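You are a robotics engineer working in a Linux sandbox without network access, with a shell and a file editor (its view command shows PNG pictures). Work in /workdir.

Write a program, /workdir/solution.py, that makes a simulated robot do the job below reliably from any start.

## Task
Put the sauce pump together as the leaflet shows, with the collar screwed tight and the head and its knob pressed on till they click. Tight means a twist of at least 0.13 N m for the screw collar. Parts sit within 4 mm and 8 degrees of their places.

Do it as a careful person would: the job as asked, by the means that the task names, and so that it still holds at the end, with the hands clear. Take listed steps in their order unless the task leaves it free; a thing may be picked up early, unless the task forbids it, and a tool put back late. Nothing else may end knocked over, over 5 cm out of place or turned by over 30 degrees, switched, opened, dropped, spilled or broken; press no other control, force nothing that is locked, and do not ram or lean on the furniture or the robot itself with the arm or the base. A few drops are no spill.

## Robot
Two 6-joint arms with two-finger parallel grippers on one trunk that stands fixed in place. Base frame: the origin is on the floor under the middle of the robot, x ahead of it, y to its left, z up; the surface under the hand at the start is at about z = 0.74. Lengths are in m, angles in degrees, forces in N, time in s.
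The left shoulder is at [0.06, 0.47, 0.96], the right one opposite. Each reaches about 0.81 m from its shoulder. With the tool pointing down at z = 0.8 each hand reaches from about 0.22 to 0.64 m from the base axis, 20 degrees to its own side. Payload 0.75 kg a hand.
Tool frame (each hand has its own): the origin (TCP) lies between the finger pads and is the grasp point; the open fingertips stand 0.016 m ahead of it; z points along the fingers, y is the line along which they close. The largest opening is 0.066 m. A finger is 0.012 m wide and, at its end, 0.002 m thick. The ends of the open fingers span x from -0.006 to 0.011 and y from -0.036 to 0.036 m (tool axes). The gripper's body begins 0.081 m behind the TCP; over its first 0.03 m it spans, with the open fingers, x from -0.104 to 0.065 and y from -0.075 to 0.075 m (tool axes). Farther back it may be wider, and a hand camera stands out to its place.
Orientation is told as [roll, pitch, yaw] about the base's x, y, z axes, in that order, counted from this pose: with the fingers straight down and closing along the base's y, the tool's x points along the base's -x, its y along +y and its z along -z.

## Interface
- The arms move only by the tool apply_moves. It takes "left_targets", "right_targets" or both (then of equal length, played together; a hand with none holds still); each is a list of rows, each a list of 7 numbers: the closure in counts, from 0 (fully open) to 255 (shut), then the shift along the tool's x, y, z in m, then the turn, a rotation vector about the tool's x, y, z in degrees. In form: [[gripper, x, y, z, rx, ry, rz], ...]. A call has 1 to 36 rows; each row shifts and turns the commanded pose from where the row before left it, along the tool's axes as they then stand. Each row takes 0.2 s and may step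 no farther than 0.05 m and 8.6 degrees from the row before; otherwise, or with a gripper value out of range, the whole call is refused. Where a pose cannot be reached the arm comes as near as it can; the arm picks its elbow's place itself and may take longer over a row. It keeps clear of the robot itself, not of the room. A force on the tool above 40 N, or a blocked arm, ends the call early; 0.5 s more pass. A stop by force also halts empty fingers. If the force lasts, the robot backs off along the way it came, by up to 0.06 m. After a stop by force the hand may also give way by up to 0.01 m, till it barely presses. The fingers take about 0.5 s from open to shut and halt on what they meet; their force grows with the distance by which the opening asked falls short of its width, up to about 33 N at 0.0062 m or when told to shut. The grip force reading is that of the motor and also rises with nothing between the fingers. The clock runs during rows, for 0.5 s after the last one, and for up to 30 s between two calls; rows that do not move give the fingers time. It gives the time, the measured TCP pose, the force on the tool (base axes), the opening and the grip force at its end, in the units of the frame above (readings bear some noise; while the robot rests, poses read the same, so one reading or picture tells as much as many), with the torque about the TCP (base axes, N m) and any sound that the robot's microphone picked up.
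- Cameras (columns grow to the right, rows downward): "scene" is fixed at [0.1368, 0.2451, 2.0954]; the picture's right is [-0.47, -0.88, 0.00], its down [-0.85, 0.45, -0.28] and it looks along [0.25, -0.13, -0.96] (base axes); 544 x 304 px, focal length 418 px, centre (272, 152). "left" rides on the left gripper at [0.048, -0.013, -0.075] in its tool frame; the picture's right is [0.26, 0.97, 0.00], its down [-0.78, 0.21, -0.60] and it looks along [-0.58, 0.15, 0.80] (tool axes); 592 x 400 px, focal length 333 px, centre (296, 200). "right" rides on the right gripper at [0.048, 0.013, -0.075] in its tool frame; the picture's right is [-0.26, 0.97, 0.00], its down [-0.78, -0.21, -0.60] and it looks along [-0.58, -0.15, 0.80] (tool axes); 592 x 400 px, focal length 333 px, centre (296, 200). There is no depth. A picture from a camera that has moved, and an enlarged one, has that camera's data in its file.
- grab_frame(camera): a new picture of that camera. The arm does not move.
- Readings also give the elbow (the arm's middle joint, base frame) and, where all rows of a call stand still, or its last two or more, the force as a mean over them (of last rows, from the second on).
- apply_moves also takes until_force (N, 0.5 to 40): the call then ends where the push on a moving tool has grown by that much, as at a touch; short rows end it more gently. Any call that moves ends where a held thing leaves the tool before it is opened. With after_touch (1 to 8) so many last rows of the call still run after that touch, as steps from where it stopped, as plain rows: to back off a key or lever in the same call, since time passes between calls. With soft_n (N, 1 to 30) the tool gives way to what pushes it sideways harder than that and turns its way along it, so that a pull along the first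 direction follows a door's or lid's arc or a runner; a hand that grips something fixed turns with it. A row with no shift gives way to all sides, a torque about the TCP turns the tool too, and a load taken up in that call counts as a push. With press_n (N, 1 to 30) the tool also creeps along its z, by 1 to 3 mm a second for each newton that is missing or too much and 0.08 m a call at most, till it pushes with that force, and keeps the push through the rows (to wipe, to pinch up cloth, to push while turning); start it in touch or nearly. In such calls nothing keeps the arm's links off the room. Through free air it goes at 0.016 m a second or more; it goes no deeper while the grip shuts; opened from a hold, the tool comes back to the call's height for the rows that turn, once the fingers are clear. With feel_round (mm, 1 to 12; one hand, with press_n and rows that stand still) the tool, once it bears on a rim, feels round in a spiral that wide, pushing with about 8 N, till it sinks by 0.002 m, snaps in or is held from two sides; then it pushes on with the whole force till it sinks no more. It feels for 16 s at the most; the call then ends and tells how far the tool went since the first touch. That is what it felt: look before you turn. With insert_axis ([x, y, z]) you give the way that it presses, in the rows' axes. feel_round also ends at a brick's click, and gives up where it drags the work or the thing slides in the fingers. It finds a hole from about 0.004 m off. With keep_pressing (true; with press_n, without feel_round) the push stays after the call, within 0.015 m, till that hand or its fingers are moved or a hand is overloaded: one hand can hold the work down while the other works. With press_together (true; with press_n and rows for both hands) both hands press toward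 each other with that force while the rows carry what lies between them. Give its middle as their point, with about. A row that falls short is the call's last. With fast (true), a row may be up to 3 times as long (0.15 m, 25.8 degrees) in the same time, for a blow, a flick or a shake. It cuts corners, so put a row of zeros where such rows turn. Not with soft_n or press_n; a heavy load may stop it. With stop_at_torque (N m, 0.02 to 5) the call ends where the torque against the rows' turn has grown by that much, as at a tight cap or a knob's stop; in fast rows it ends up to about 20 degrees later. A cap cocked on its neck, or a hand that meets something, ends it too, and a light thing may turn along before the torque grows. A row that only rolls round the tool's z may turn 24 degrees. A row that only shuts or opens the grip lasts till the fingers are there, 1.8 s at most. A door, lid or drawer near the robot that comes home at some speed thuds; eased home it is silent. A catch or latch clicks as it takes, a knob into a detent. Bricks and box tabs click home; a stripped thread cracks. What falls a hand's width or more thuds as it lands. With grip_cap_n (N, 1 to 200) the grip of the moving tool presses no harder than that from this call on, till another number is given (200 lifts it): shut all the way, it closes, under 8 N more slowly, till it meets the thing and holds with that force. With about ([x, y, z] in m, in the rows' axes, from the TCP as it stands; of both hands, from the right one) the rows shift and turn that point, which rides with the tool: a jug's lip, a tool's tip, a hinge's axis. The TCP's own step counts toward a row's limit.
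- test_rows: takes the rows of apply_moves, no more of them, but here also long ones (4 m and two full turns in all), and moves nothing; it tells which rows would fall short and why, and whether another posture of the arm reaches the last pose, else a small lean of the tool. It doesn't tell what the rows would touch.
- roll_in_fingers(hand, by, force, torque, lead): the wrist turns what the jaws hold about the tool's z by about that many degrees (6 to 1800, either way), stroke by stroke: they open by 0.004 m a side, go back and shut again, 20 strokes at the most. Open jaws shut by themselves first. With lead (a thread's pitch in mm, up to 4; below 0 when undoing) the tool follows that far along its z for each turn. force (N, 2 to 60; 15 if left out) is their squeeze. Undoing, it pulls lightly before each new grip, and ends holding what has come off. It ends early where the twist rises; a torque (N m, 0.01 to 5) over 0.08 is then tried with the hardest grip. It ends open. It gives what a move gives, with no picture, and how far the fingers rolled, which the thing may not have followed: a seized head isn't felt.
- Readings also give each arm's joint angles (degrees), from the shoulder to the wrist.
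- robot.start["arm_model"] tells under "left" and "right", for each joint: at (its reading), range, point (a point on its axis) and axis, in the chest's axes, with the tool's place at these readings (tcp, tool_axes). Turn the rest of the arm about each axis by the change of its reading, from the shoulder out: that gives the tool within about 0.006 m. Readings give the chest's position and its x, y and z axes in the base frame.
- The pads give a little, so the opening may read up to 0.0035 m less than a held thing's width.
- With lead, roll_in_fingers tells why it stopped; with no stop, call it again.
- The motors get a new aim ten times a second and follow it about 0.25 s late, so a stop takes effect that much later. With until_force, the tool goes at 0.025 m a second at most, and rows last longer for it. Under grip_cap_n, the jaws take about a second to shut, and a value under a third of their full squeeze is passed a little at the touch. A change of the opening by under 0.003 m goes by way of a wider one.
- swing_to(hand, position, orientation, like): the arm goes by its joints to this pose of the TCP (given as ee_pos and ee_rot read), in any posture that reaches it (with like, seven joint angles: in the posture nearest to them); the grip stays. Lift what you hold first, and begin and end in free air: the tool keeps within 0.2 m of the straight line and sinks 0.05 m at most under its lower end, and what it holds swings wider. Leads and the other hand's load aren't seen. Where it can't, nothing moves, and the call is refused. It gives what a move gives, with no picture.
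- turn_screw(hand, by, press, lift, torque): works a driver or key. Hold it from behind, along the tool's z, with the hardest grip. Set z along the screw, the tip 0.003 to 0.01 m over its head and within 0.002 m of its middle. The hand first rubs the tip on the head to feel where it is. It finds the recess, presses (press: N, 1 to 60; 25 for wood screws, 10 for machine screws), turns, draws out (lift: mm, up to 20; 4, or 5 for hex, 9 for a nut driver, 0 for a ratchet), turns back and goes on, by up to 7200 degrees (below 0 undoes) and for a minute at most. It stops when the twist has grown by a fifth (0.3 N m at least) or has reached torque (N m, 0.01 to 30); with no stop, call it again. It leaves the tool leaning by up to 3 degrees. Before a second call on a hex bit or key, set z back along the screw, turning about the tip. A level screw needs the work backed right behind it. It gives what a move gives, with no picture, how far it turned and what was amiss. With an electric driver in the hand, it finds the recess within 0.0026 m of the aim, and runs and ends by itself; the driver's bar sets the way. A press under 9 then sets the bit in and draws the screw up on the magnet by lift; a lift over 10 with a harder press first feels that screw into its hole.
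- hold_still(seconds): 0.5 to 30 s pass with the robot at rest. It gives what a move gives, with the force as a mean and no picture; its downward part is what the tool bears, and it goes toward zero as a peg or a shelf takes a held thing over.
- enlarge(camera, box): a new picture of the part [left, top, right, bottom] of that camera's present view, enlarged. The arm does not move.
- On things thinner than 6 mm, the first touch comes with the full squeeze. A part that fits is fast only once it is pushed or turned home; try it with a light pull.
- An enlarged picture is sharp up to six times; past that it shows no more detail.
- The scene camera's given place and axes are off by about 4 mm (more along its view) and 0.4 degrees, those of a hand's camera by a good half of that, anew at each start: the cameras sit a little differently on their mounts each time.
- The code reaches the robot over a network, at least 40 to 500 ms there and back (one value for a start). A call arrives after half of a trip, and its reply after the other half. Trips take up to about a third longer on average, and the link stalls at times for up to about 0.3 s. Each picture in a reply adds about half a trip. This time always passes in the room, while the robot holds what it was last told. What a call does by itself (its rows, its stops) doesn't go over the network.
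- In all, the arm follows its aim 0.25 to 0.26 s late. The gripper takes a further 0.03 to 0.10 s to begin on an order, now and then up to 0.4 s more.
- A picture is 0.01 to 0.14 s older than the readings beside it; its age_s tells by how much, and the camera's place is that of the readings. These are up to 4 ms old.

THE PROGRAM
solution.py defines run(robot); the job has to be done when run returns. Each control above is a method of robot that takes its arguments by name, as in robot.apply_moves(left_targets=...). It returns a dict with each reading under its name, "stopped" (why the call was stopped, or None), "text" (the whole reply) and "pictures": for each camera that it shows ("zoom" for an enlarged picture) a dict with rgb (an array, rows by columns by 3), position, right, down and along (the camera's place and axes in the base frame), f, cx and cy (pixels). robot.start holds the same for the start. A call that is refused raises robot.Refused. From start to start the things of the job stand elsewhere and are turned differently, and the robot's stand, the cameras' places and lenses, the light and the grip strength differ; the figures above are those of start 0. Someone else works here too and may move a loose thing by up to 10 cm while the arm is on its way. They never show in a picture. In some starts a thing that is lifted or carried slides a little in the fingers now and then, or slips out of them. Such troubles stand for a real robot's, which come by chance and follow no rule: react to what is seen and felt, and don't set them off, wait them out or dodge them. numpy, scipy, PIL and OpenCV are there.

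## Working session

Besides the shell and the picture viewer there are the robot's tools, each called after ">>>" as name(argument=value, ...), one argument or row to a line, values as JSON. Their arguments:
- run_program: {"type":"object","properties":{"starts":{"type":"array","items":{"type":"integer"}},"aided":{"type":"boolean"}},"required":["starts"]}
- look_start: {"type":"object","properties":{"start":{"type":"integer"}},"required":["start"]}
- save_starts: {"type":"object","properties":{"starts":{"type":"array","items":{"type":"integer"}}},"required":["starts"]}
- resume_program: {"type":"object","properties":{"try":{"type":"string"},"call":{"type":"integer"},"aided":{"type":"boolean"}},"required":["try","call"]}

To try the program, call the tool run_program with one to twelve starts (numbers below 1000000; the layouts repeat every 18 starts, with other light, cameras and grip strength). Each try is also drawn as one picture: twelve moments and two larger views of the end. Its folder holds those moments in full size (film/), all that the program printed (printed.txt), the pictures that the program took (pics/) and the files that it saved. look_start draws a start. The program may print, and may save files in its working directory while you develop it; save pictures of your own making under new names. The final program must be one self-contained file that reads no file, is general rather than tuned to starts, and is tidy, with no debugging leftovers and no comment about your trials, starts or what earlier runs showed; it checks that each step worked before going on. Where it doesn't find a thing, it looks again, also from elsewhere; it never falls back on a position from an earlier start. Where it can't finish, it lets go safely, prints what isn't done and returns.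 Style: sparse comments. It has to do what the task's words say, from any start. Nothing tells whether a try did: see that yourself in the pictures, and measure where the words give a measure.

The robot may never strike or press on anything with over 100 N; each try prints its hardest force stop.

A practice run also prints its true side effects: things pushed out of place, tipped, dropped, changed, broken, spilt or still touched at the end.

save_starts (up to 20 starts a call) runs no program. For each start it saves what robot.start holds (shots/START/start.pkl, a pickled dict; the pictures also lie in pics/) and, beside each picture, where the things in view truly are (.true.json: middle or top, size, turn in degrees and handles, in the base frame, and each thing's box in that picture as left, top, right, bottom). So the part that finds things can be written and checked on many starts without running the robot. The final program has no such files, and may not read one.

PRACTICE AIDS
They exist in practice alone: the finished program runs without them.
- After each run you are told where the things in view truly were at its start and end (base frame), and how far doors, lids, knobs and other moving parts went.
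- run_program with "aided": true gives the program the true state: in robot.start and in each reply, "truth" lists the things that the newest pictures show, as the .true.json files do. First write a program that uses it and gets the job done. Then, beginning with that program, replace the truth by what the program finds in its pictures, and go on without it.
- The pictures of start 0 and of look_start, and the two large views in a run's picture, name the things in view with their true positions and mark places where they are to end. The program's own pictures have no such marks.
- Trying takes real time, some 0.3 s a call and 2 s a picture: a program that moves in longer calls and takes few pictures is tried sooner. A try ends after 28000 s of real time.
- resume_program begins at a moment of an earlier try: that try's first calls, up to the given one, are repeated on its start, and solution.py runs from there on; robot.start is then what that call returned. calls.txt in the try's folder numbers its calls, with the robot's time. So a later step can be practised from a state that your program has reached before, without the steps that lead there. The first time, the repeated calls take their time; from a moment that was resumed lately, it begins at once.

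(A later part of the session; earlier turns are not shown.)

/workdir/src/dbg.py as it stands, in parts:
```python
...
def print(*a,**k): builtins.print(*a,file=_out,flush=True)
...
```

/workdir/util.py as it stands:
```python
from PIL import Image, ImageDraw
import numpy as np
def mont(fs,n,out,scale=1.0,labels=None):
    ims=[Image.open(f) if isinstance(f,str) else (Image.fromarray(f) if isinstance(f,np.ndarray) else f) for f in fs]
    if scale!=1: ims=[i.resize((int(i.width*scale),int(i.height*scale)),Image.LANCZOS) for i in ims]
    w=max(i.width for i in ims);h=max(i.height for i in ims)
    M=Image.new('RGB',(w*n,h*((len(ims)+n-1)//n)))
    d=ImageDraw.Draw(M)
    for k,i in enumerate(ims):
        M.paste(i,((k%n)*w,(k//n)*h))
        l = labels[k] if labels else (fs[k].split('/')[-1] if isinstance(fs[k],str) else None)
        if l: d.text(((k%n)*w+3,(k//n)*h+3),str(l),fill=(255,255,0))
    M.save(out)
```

```bash
cd /workdir && ls runs/031_start0 && python3 - <<'E'
import pickle,numpy as np
np.set_printoptions(precision=3,suppress=True,linewidth=170)
L=pickle.load(open('runs/031_start0/log.pkl','rb'))
for i in range(268,290):
    n,k,r=L[i]
    rows=k.get('right_targets') or k.get('left_targets') or []
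    print(i+1,n,len(rows),{a:b for a,b in k.items() if 'targets' not in a and a!='box'},r.get('time'),r.get('right_moment'),r.get('right_wrist_force'),r.get('right_finger_gap'),r.get('right_gripper_force'),r.get('stopped'))
n,k,r=L[274]
print(np.array(k['right_targets'])[[0,1,2,3,15,30,33]]*[1,1000,1000,1000,1,1,1]); print(r.keys())
E
grep -n "stroke" runs/031_start1/dbg.txt runs/031_start7/dbg.txt | cut -c15-170 | head -36
```

```text
calls.txt
dbg.txt
film
film.png
log.pkl
pics
printed.txt
solution.py
269 apply_moves 1 {} 590.9 [0.07, -0.06, 0.0] [-4.3, -7.6, 0.5] 0.0558 5.5 None
270 apply_moves 2 {} 592.0 [0.0, -0.02, 0.03] [-3.3, -5.0, -1.1] 0.0657 0.2 None
271 apply_moves 17 {} 596.1 [-0.01, -0.14, -0.13] [-6.5, -4.4, 0.7] 0.0657 0.0 None
272 grab_frame 0 {'camera': 'right'} None None None None None None
273 apply_moves 4 {} 598.8 [-0.08, 0.09, 0.13] [0.2, 0.7, 2.1] 0.0657 0.1 None
274 apply_moves 2 {'grip_cap_n': 6} 600.1 [0.13, 0.03, -0.1] [-9.6, -4.0, 0.0] 0.0557 8.8 None
275 apply_moves 34 {'stop_at_torque': 0.17} 609.7 [0.05, -0.02, 0.24] [-1.5, -7.3, 2.3] 0.0558 5.1 None
276 apply_moves 1 {} 610.6 [0.0, -0.04, -0.08] [-2.0, -4.8, -3.3] 0.0558 5.9 None
277 apply_moves 2 {} 611.7 [0.04, -0.05, 0.05] [-1.6, -2.8, 0.0] 0.066 0.1 None
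278 apply_moves 17 {} 615.9 [0.02, -0.13, -0.11] [-5.7, -4.5, 1.0] 0.066 0.1 None
279 grab_frame 0 {'camera': 'right'} None None None None None None
280 apply_moves 5 {} 618.6 [-0.05, 0.06, 0.12] [1.5, 0.5, 0.6] 0.066 0.2 None
281 apply_moves 2 {'grip_cap_n': 6} 619.7 [-0.02, -0.01, 0.04] [-8.8, -5.6, 0.1] 0.0563 4.7 None
282 apply_moves 34 {'stop_at_torque': 0.17} 627.7 [0.05, -0.12, 0.29] [1.2, -9.0, 2.5] 0.0559 3.3 None
283 apply_moves 1 {} 628.5 [0.15, -0.07, 0.02] [-2.7, -5.1, -2.4] 0.0557 5.2 None
284 apply_moves 2 {} 629.6 [0.06, -0.01, 0.04] [-0.7, -1.4, -0.2] 0.066 0.1 None
285 apply_moves 17 {} 633.9 [0.0, -0.08, -0.14] [-6.7, -4.6, 1.2] 0.066 0.1 None
286 grab_frame 0 {'camera': 'right'} None None None None None None
287 apply_moves 5 {} 636.9 [-0.04, 0.08, 0.12] [1.0, 0.3, 1.5] 0.066 0.1 None
288 apply_moves 2 {'grip_cap_n': 6} 637.9 [-0.02, 0.13, 0.12] [-1.2, -1.4, 0.8] 0.0555 4.1 None
289 apply_moves 34 {'stop_at_torque': 0.17} 645.6 [-0.1, 0.08, 0.42] [-0.7, -16.8, 7.7] 0.0512 5.1 None
290 apply_moves 1 {} 647.5 [-0.01, 0.03, 0.05] [0.9, -5.9, -0.4] 0.0442 2.8 None
[[255.      8.449   1.381  -3.643   0.472   1.273  -1.203]
 [255.     -1.155   2.61    1.591   1.62   -0.056   2.37 ]
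 [255.      0.597  -0.079   0.023   1.863   0.038   1.884]
 [255.      0.659  -0.078   0.023   1.863   0.056   1.851]
 [255.      0.782   0.442   0.142   1.71    0.051   2.016]
 [255.      1.117   0.274   0.143   1.75    0.121   1.87 ]
 [255.      1.611   0.403   0.134   1.706   0.277   1.935]]
dict_keys(['stopped', 'time', 'left_ee_pos', 'left_ee_rot', 'left_wrist_force', 'left_moment', 'left_finger_gap', 'left_gripper_force', 'left_joint angles', 'left_elbow', 'right_ee_pos', 'right_ee_rot', 'right_wrist_force', 'right_moment', 'right_finger_gap', 'right_gripper_force', 'right_joint angles', 'right_elbow', "right joints allow a turn about the tool's z of", 'chest position', 'chest axes', 'truth', 'pictures'])
1/dbg.txt:60:[260 p70]  stroke 0.68 high 7.4 turned 87 gap 56.7 m 0.03  err(8.3 -4.9 -1.0) tilt 0/0 [0.505, 0.11, 0.87] -90.0
1/dbg.txt:61:[267 p71]  stroke 0.71 high 6.8 turned 174 gap 56.3 m 0.08  err(8.2 -5.0 -0.6) tilt 0/0 [0.505, 0.11, 0.869] -90.0
1/dbg.txt:62:[274 p72]  stroke 0.71 high 5.7 turned 261 gap 55.9 m 0.09  err(7.9 -4.9 -0.7) tilt 0/0 [0.505, 0.11, 0.868] -90.0
1/dbg.txt:63:[281 p73]  stroke 0.71 high 4.8 turned 347 gap 55.7 m 0.10  err(8.0 -4.9 -0.6) tilt 0/0 [0.505, 0.11, 0.867] -90.0
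1/dbg.txt:64:[288 p74]  stroke 0.69 high 4.0 turned 434 gap 55.7 m 0.08  err(7.8 -4.9 -0.4) tilt 0/0 [0.505, 0.11, 0.866] -90.0
1/dbg.txt:65:[295 p75]  stroke 0.71 high 3.0 turned 521 gap 55.7 m 0.08  err(8.6 -4.8 -0.4) tilt 0/0 [0.504, 0.11, 0.865] -90.0
1/dbg.txt:66:[302 p76]  stroke 0.69 high 1.8 turned 608 gap 55.8 m 0.08  err(8.7 -4.8 -0.6) tilt 0/0 [0.504, 0.11, 0.864] -90.0
1/dbg.txt:67:[309 p77]  stroke 0.67 high 0.9 turned 695 gap 55.7 m 0.09  err(8.5 -4.6 -0.5) tilt 0/0 [0.504, 0.11, 0.863] -90.0
1/dbg.txt:68:[316 p78]  stroke 0.66 high -0.1 turned 783 gap 56.1 m 0.33  err(14.7 -6.9 -0.5) tilt 0/0 [0.498, 0.112, 0.862] -99.0
1/dbg.txt:84:[379 p118]  stroke 0.35 high -2.5 turned 88 gap 53.2 m 0.07  err(7.3 -23.3 -3.9) tilt 0/0 [0.502, 0.129, 0.863] -133.0
7/dbg.txt:61:[255 p69]  stroke 0.72 high 7.6 turned 87 gap 55.7 m 0.07  err(6.5 -4.9 -0.9) tilt 0/0 [0.503, 0.109, 0.87] -92.0
7/dbg.txt:62:[262 p70]  stroke 0.70 high 6.9 turned 174 gap 56.0 m 0.09  err(4.9 -6.1 -0.6) tilt 0/0 [0.503, 0.109, 0.869] -92.0
7/dbg.txt:63:[269 p71]  stroke 0.70 high 5.8 turned 261 gap 55.8 m 0.07  err(7.2 -5.0 -0.7) tilt 0/0 [0.5, 0.108, 0.868] -95.0
7/dbg.txt:64:[276 p72]  stroke 0.71 high 4.7 turned 348 gap 55.7 m 0.06  err(4.5 -6.5 -0.8) tilt 0/0 [0.501, 0.108, 0.867] -95.0
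7/dbg.txt:65:[283 p73]  stroke 0.72 high 3.7 turned 435 gap 55.8 m 0.06  err(5.2 -6.5 -0.8) tilt 0/0 [0.5, 0.108, 0.866] -95.0
7/dbg.txt:66:[290 p74]  stroke 0.70 high 2.7 turned 523 gap 55.5 m 0.07  err(5.2 -5.4 -0.8) tilt 0/0 [0.5, 0.107, 0.865] -96.0
7/dbg.txt:67:[297 p75]  stroke 0.71 high 1.7 turned 610 gap 55.9 m 0.09  err(4.4 -6.6 -0.8) tilt 0/0 [0.5, 0.108, 0.864] -96.0
7/dbg.txt:68:[304 p76]  stroke 0.71 high 0.7 turned 698 gap 55.8 m 0.09  err(4.1 -6.3 -0.8) tilt 0/0 [0.5, 0.108, 0.863] -96.0
7/dbg.txt:69:[311 p77]  stroke 0.70 high -0.3 turned 786 gap 56.5 m 0.27  err(13.2 -8.2 -0.8) tilt 0/0 [0.491, 0.11, 0.862] -107.0
```

```bash
cd /workdir && grep -l "stop_at_torque" runs/*/calls.txt | head -20; ls runs | head -80 | tr '\n' ' '
```

```text
002_start0 003_start0 004_start0 005_start0 006_start0 007_start0 008_start0 009_start0 010_start0 011_start0 012_start0 013_start0 014_start0 015_start0 016_start0 017_start0 018_start0 019_start0 020_start0 021_start0 022_start0 023_start0 024_start0 025_start0 025_start2 025_start9 026_start1 026_start10 026_start11 026_start12 026_start13 026_start15 026_start3 026_start4 026_start5 026_start6 026_start7 026_start8 027_start0 027_start1 027_start2 028_start2 029_start2 030_start0 030_start1 030_start4 030_start9 031_start0 031_start1 031_start2 031_start3 031_start6 031_start7 
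```

```bash
cd /workdir && for d in runs/0[012]*; do if grep -q stop_at_torque $d/solution.py 2>/dev/null; then echo $d; fi; done | tr '\n' ' '; echo; for d in runs/01[5-9]* runs/02[0-4]*; do echo == $d; grep -i -m6 "torque\|twist" $d/printed.txt | cut -c1-260; done | head -70
```

```text
runs/021_start0 runs/027_start0 runs/027_start1 runs/027_start2 
== runs/015_start0
== runs/016_start0
== runs/017_start0
== runs/018_start0
== runs/019_start0
== runs/020_start0
== runs/021_start0
   [49] {'stopped in row 20 (left hand)': 'the torque grew by the amount asked; the commanded pose is now the measured one'}
8 (0.0542, 4.5, [0.0, -0.01, -0.01]) stopped in row 20 (left hand): the torque grew by the amount asked; the commanded pose is now the measured one az -1.0 (-0.2 3.6 -4.5) 0.0546 [0.01, 0.09, -0.19] [2.1, -1.7, 0.1] 305.6
stopped in row 20 (left hand): the torque grew by the amount asked; the commanded pose is now the measured one
== runs/022_start0
== runs/023_start0
== runs/024_start0
```

```bash
cd /workdir && cut -c1-230 runs/021_start0/printed.txt | head -60;  python3 - <<'E'
import pickle,numpy as np
np.set_printoptions(precision=3,suppress=True,linewidth=170)
L=pickle.load(open('runs/021_start0/log.pkl','rb'))
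n,k,r=L[48]
print(np.array(k['left_targets'])[[0,1,2,3,15,30,33]]*[1,1000,1000,1000,1,1,1]); print(r.keys())
E
```

```text
collar [0.506, 0.01, 0.871] yaw -8.0 tilt 0
0 (0.0561, 6.6, [-0.11, -0.08, -0.09]) None az -43.9 (-0.8 1.4 -5.9) 0.0561 [-0.1, -0.18, 0.06] [-4.4, -0.8, 2.3] 201.4
1 (0.0561, 6.3, [0.07, 0.01, -0.03]) None az -43.6 (-0.6 1.2 -5.7) 0.056 [-0.14, -0.14, 0.11] [-3.2, -0.3, 1.9] 213.2
2 (0.0557, 5.4, [-0.05, -0.01, -0.09]) None az -43.8 (-0.9 1.0 -5.1) 0.056 [-0.05, -0.16, 0.07] [-4.8, 0.1, 2.7] 224.9
3 (0.0554, 8.4, [0.12, 0.04, 0.07]) None az -43.2 (-0.7 -0.8 -0.1) 0.0554 [-0.05, -0.15, 0.06] [-4.2, -0.9, 4.3] 236.2
      collar [0.505, 0.01, 0.867] yaw -12.0 tilt 0 crock [0.505, 0.01, 0.804] yaw -91.0 tilt 0 25
4 (0.0554, 6.5, [0.04, -0.01, -0.03]) None az -44.6 (-3.2 -0.9 -5.7) 0.0555 [-0.09, -0.16, 0.04] [-4.3, -1.5, 1.7] 249.1
5 (0.0549, 6.8, [0.01, -0.1, 0.01]) None az -44.0 (-3.0 -1.1 -4.2) 0.0551 [-0.07, -0.1, 0.07] [-6.5, -0.2, 3.2] 261.5
6 (0.0546, 9.0, [-0.08, -0.1, -0.05]) None az -44.1 (-2.6 -0.7 -3.3) 0.0546 [-0.04, -0.14, 0.1] [-6.1, 1.4, 4.8] 273.1
7 (0.0538, 7.3, [0.06, 0.01, -0.01]) None az -45.0 (-2.5 1.1 -5.1) 0.0542 [0.03, -0.09, 0.11] [-8.1, 2.4, 3.9] 289.9
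      collar [0.504, 0.016, 0.863] yaw -6.0 tilt 0 crock [0.504, 0.016, 0.804] yaw -87.0 tilt 0 46
   [49] {'stopped in row 20 (left hand)': 'the torque grew by the amount asked; the commanded pose is now the measured one'}
8 (0.0542, 4.5, [0.0, -0.01, -0.01]) stopped in row 20 (left hand): the torque grew by the amount asked; the commanded pose is now the measured one az -1.0 (-0.2 3.6 -4.5) 0.0546 [0.01, 0.09, -0.19] [2.1, -1.7, 0.1] 305.6
time: 305.6
left_ee_pos: [0.5119, 0.0103, 0.8564]
left_ee_rot: [-1.9, -33.1, -44.3]
left_wrist_force: [2.1, -1.7, 0.1]
left_moment: [0.01, 0.09, -0.19]
left_finger_gap: 0.0546
left_gripper_force: 7.4
left_joint angles: [45.0, 45.2, 0.0, 65.4, 2.6, 36.4, -1.6]
left_elbow: [0.2379, 0.2896, 1.1328]
right_ee_pos: [0.413, -0.1052, 0.9751]
right_ee_rot: [6.5, -43.9, 47.3]
right_wrist_force: [-0.6, -0.7, 0.8]
right_moment: [-0.02, 0.01, -0.03]
right_finger_gap: 0.066
right_gripper_force: 0.0
right_joint angles: [41.9, 8.1, 0.0, 107.6, 26.8, 23.3, -28.9]
right_elbow: [0.1349, -0.4021, 1.2506]
left joints allow a turn about the tool's z of: [170.0, -170.0]
chest position: [0.0002, -0.0002, 0.9599]
chest axes: [[1.0, 0.0, 0.0], [0.0, 1.0, 0.0001], [0.0, -0.0001, 1.0]]
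stopped in row 20 (left hand): the torque grew by the amount asked; the commanded pose is now the measured one
      collar [0.504, 0.016, 0.862] yaw -37.0 tilt 0 crock [0.504, 0.016, 0.804] yaw -88.0 tilt 0 52
54
[[255.      5.461  -4.381  -5.157   2.223   1.716   1.142]
 [255.     -1.887   1.973   1.128   1.247  -0.038   1.952]
 [255.     -0.233   0.046   0.153   1.382  -0.019   2.163]
 [255.     -0.216   0.043   0.145   1.384  -0.012   2.174]
 [255.      0.017  -0.228   0.009   1.465   0.05    2.274]
 [255.      0.264  -0.009  -0.116   1.404   0.082   2.192]
 [255.      0.348  -0.015  -0.121   1.399   0.103   2.16 ]]
dict_keys(['stopped', 'time', 'left_ee_pos', 'left_ee_rot', 'left_wrist_force', 'left_moment', 'left_finger_gap', 'left_gripper_force', 'left_joint angles', 'left_elbow', 'right_ee_pos', 'right_ee_rot', 'right_wrist_force', 'right_moment', 'right_finger_gap', 'right_gripper_force', 'right_joint angles', 'right_elbow', "left joints allow a turn about the tool's z of", 'chest position', 'chest axes', 'stopped in row 20 (left hand)', 'truth', 'pictures'])
```

```bash
cd /workdir && cut -c1-300 runs/031_start0/printed.txt | head; head -c 600 runs/031_start0/calls.txt; python3 - <<'E'
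import pickle,numpy as np
L=pickle.load(open('runs/031_start0/log.pkl','rb'))
for i in (218,274,281):
    print([t for t in L[i][2].get('truth',[]) if 'collar' in t['name']])
for i in range(200,380):
    T=[t for t in L[i][2].get('truth',[]) if 'collar' in t['name'] or 'crock' in t['name']]
    if L[i][2].get('pictures') and T and i<300: print(i+1,[(t['name'][-5:],t['centre'],t['yaw']) for t in T])
E
ls; ls start0
```

```text
1 1.8 s swing_to
2 3.9 s swing_to
3 4.1 s grab_frame
4 4.5 s enlarge
5 4.8 s enlarge
6 5.1 s enlarge
7 5.3 s enlarge
8 5.6 s enlarge
9 5.9 s enlarge
10 6.2 s enlarge
11 6.5 s enlarge
12 26.1 s apply_moves
13 26.2 s grab_frame
14 28.9 s apply_moves
15 29.0 s grab_frame
16 30.5 s apply_moves
17 30.7 s grab_frame
18 35.4 s apply_moves
19 35.7 s grab_frame
20 38.5 s apply_moves
21 38.7 s grab_frame
22 42.2 s apply_moves
23 42.4 s grab_frame
24 45.2 s apply_moves
25 45.3 s grab_frame
26 51.2 s apply_moves
27 54.6 s apply_moves
28 54.8 s grab_frame
29 57.4 s apply_moves
30 57.6 s grab_frame
31 59.0 [{'name': 'screw collar', 'centre': [0.505, 0.01, 0.87], 'size': [0.058, 0.058, 0.042], 'yaw': -80.0, 'tilt': 0, 'foot_top_z': [0.849, 0.891]}]
[{'name': 'screw collar', 'centre': [0.503, 0.002, 0.862], 'size': [0.058, 0.058, 0.042], 'yaw': -41.0, 'tilt': 0, 'foot_top_z': [0.842, 0.883]}]
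[{'name': 'screw collar', 'centre': [0.503, -0.007, 0.862], 'size': [0.058, 0.058, 0.042], 'yaw': -55.0, 'tilt': 0, 'foot_top_z': [0.842, 0.883]}]
212 [('ollar', [0.505, 0.01, 0.871], 0.0), ('crock', [0.505, 0.01, 0.804], -90.0)]
216 [('ollar', [0.505, 0.01, 0.871], 0.0), ('crock', [0.505, 0.01, 0.804], -90.0)]
223 [('ollar', [0.505, 0.01, 0.87], -80.0), ('crock', [0.505, 0.01, 0.804], -90.0)]
230 [('ollar', [0.505, 0.01, 0.869], -164.0), ('crock', [0.505, 0.01, 0.804], -90.0)]
237 [('ollar', [0.505, 0.01, 0.868], 107.0), ('crock', [0.505, 0.01, 0.804], -90.0)]
244 [('ollar', [0.505, 0.009, 0.867], 19.0), ('crock', [0.505, 0.009, 0.804], -91.0)]
251 [('ollar', [0.505, 0.009, 0.866], -72.0), ('crock', [0.505, 0.009, 0.804], -91.0)]
258 [('ollar', [0.505, 0.008, 0.865], -164.0), ('crock', [0.505, 0.008, 0.804], -91.0)]
265 [('ollar', [0.504, 0.008, 0.864], 108.0), ('crock', [0.504, 0.008, 0.804], -91.0)]
272 [('ollar', [0.504, 0.008, 0.863], 17.0), ('crock', [0.504, 0.008, 0.804], -91.0)]
279 [('ollar', [0.503, 0.002, 0.862], -41.0), ('crock', [0.503, 0.002, 0.804], -99.0)]
286 [('ollar', [0.503, -0.007, 0.862], -55.0), ('crock', [0.503, -0.007, 0.804], -112.0)]
293 [('ollar', [0.494, -0.028, 0.862], -84.0), ('crock', [0.494, -0.028, 0.804], -141.0)]
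296 [('ollar', [0.494, -0.028, 0.862], -84.0)]
297 [('ollar', [0.494, -0.028, 0.862], -84.0)]
298 [('ollar', [0.494, -0.028, 0.862], -84.0)]
299 [('ollar', [0.494, -0.028, 0.862], -84.0)]
300 [('ollar', [0.494, -0.028, 0.862], -84.0)]
__pycache__
an1.py
an10.py
an11.py
an12.py
an13.py
an14.py
an15.py
an16.py
an17.py
an18.py
an19.py
an2.py
an20.py
an21.py
an22.py
an23.py
an24.py
an25.py
an26.py
an27.py
an28.py
an3.py
an4.py
an5.py
an6.py
an7.py
an8.py
an9.py
arm0.py
arm1.py
cal.pkl
cal_rim.pkl
chk.py
dev.py
e1.py
e2.py
e3.py
e4.py
e5.py
exp_base.py
kin.py
last.py
layouts.pkl
layouts.txt
lg.py
mk.sh
pics
poses.pkl
runs
sel.py
shots
solution.py
src
start0
util.py
views0.pkl
vis.py
x1.py
x2.py
x3.py
x3b.py
x4.py
x5.py
x6.py
x7.py
x8.py
x_base.py
pics
```

```bash
cd /workdir && grep -H "CHECK ball\|CHECK spring" runs/031*/dbg.txt | cut -c10-110; cat sel.py; cat dev.py | head -60
```

```text
start0/dbg.txt:[102 p39] CHECK ball True [0.74 0.95] high 0.0 true (0.0 0.0 -24.0) t48 crock 0.60 err
start0/dbg.txt:[141 p49] CHECK spring True [0.76 0.93] high 0.0 true (-1.0 1.0 4.0) t0 crock 0.67 err
start1/dbg.txt:[108 p42] CHECK ball True [0.73 0.95] high 0.0 true (0.0 1.0 -24.0) t88 crock 0.60 err
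start1/dbg.txt:[154 p50] CHECK spring True [0.8  0.93] high 0.0 true (0.0 0.0 4.0) t0 crock 0.62 err(
start2/dbg.txt:[138 p45] CHECK ball True [0.74 0.79] high 0.0 true (0.0 1.0 -24.0) t152 crock 0.62 er
start2/dbg.txt:[175 p53] CHECK spring True [0.79 0.48] high 0.0 true (1.0 1.0 4.0) t0 crock 0.62 err(
start3/dbg.txt:[107 p39] CHECK ball True [0.74 0.96] high 0.0 true (0.0 -1.0 -24.0) t95 crock 0.58 er
start3/dbg.txt:[141 p47] CHECK spring True [0.78 0.96] high 0.0 true (0.0 -1.0 4.0) t0 crock 0.60 err
start6/dbg.txt:[112 p38] CHECK ball True [0.75 0.29] high 0.0 true (0.0 0.0 -24.0) t166 crock 0.58 er
start6/dbg.txt:[156 p54] CHECK spring True [0.48 0.49] high 0.0 true (-51.0 -124.0 -24.0) t0 crock 0.
start7/dbg.txt:[114 p41] CHECK ball True [0.73 0.95] high 0.0 true (-1.0 0.0 -24.0) t143 crock 0.61 e
start7/dbg.txt:[149 p49] CHECK spring True [0.79 0.89] high 0.0 true (1.0 0.0 4.0) t0 crock 0.62 err(
import sys
sys.path.insert(0,'/workdir')
from util import *
import glob
fs=[];lab=[]
for a in sys.argv[3:]:
    r,ns=a.split(':'); al=sorted((f for f in glob.glob('runs/%s/pics/*.png'%r) if '/000_' not in f),key=lambda f:int(f.split('/')[-1].split('_')[0]))
    for n in ns.split(','): fs.append(al[int(n)-1]); lab.append(r[4:]+':'+n)
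ims=[(255*(np.array(Image.open(f).convert('RGB'))/255.)**.7).astype(np.uint8) for f in fs]
mont(ims,int(sys.argv[1]),'pics/m1.png',float(sys.argv[2]),labels=lab)
import glob,json,pickle,time,sys,os
for f in sorted(glob.glob('/workdir/src/[a-y]_*.py')): exec(compile(open(f).read(),f,'exec'))
from PIL import Image
from util import mont
np.set_printoptions(precision=4,suppress=True,linewidth=170)
def mm(v): return '('+' '.join('%.1f'%x for x in np.ravel(v)*1000)+')'
def picture(a):
    r,n=a.split(':'); f=glob.glob('/workdir/runs/%s*/pics/%s*.png'%(r,n))[0]
    j=json.load(open(f[:-4]+'.json')); j['rgb']=np.array(Image.open(f).convert('RGB')); return j
def draw(view,things,pose=None,k=1,others=(),edges=False):
    im=(255*np.clip(view.rgb/255,0,1)**.7).astype(np.uint8)
    im=cv2.resize(im,None,fx=k,fy=k,interpolation=cv2.INTER_CUBIC)
    eye=(pose or (view.p,))[0]
    for t in things:
        X,T,_=t.edges(eye,max(4/k/view.scale(t.middle),.0005),[o for o in [*things,*others] if o is not t])
        X=X[view.sees(X)]
        for u in view.project(X,pose): 
            if abs(u).max()<5000: cv2.circle(im,tuple(((u+.5)*k*16-8).round().astype(int).tolist()),14,(255,255,0),-1,cv2.LINE_AA,4)
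    return im
class Data:
    def __init__(s,d):
        s.dir=d; s.views=pickle.load(open(d+'/views.pkl','rb'))
        fs=sorted(f for f in glob.glob(d+'/pics/*.png') if '/000_' not in f); assert len(fs)==len(s.views),(len(fs),len(s.views))
        for v,f in zip(s.views,fs): v['file']=f
        s.truth=s.views[0]['truth']
        for v in s.views[1:]:
            for k,t in v.get('truth',{}).items(): s.truth.setdefault(k,t)
        s.board=np.array(s.truth['board']['centre'][:2]+[0.])
        s.arms={}
        for n in ('left','right'):
            a=Arm.__new__(Arm)
            class Rb: start={n+'_finger_gap':.066,n+'_ee_rot':[0,0,0],n+'_ee_pos':[.35,0.2*(1 if n=='left' else -1),1.],'pictures':{n:s.pic(d+'/pics/000_%s.png'%n)}}
            s.arms[n]=Arm(Rb,n)
    def pic(s,f):
        j=json.load(open(f[:-4]+'.json')); j['rgb']=np.array(Image.open(f).convert('RGB')); return j
    def view(s,v):
        a=s.arms[v['arm']]; p=s.pic(v['file'])
        if a.gain is None: a.gain=colour_gain(p['rgb'])
        w=View(p,a.gain); w.q=v['q']; w.gap=v['gap']; w.p,w.R=a.camera(w.q); w.hands=[Hand(a.side,*a.pose(w.q),v['gap'],2)]; w.doubt=np.array([1,1,.8,.2,.2,.2]); w.truth=v['truth']
        return w
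    def of(s,arm,tag): return [s.view(v) for v in s.views if v.get('arm')==arm and v['tag']==tag]
    def scene(s):
        p=s.pic(s.views[0]['file']); g=colour_gain(p['rgb']); rgb=cv2.resize(p['rgb'],None,fx=4,fy=4)
        for v in s.views:
            if v['tag']=='tile':
                x,y=v['box']; t=s.pic(v['file']); rgb[4*y:4*y+304,4*x:4*x+544]=t['rgb']
        return View(dict(p,rgb=rgb,f=4*p['f'],cx=4*p['cx'],cy=4*p['cy']),g)
def true(t):
    n=t['name'].split()[-1]; h=SHAPES[n].height; R=spin(2,t['yaw']-(90 if n=='head' else 0)); c=np.array(t['centre'])
    return Thing(n,c-R@[.033*(n=='head'),0,t['size'][2]/2],R)
DIRS=sorted(glob.glob('/workdir/runs/02[56]_*'),key=lambda d:int(d.split('start')[-1]))
def crop(v,t,size,px=250,others=()):
    c=v.project(t.middle); h=size*v.scale(t.middle)/2; k=px/2/h
    w=View.__new__(View); w.__dict__=dict(v.__dict__); w.rgb=cv2.warpAffine(v.rgb,np.array([[k,0,px/2-k*c[0]],[0,k,px/2-k*c[1]]]),(px,px),flags=cv2.INTER_CUBIC); w.f=v.f*k; w.centre=px/2+k*(v.centre-c)
    return draw(w,[t,*others])
def both(n=7):
    a,b=[pickle.load(open('/tmp/ims%d.pkl'%k,'rb')) for k in (0,1)]; mont((a[0]+b[0])[:35],n,'pics/m1.png',labels=a[1]+b[1])
```

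```bash
cd /workdir && grep -n "plunger" runs/031_start2/dbg.txt | cut -c1-150 | head -12; python3 sel.py 4 0.55 031_start0:39,49 031_start2:45,53 031_start6:38,54 031_start7:41,49 031_start2:65
```

```text
43:[178 p54]  sight plunger left 1 0.86 err(4.8 1.9 -0.7) tilt 1/0
44:[180 p55]  sight plunger left 2 0.86 err(5.1 1.3 -1.7) tilt 0/0
45:[186 p55]  grasp plunger tilt 32 cost 0.8 gap 10.8 [ 19.  25.  96.  29.  40. -65.]
55:[225 p64]  lowered plunger (0.3 -0.1 3.2) [7.1, -6.3, 0.1]  sep 51
56:[231 p65] CHECK plunger False 0.34 high 19.9 true (0.0 -1.0 84.0) t0 crock 0.56 err(2.8 2.9 -0.4) tilt 0/0
57:trouble: the plunger is not where it was
59:trouble: the plunger is nowhere to be seen
61:trouble: the plunger is nowhere to be seen
63:trouble: the plunger is nowhere to be seen
64:not done: the plunger is nowhere to be seen
```

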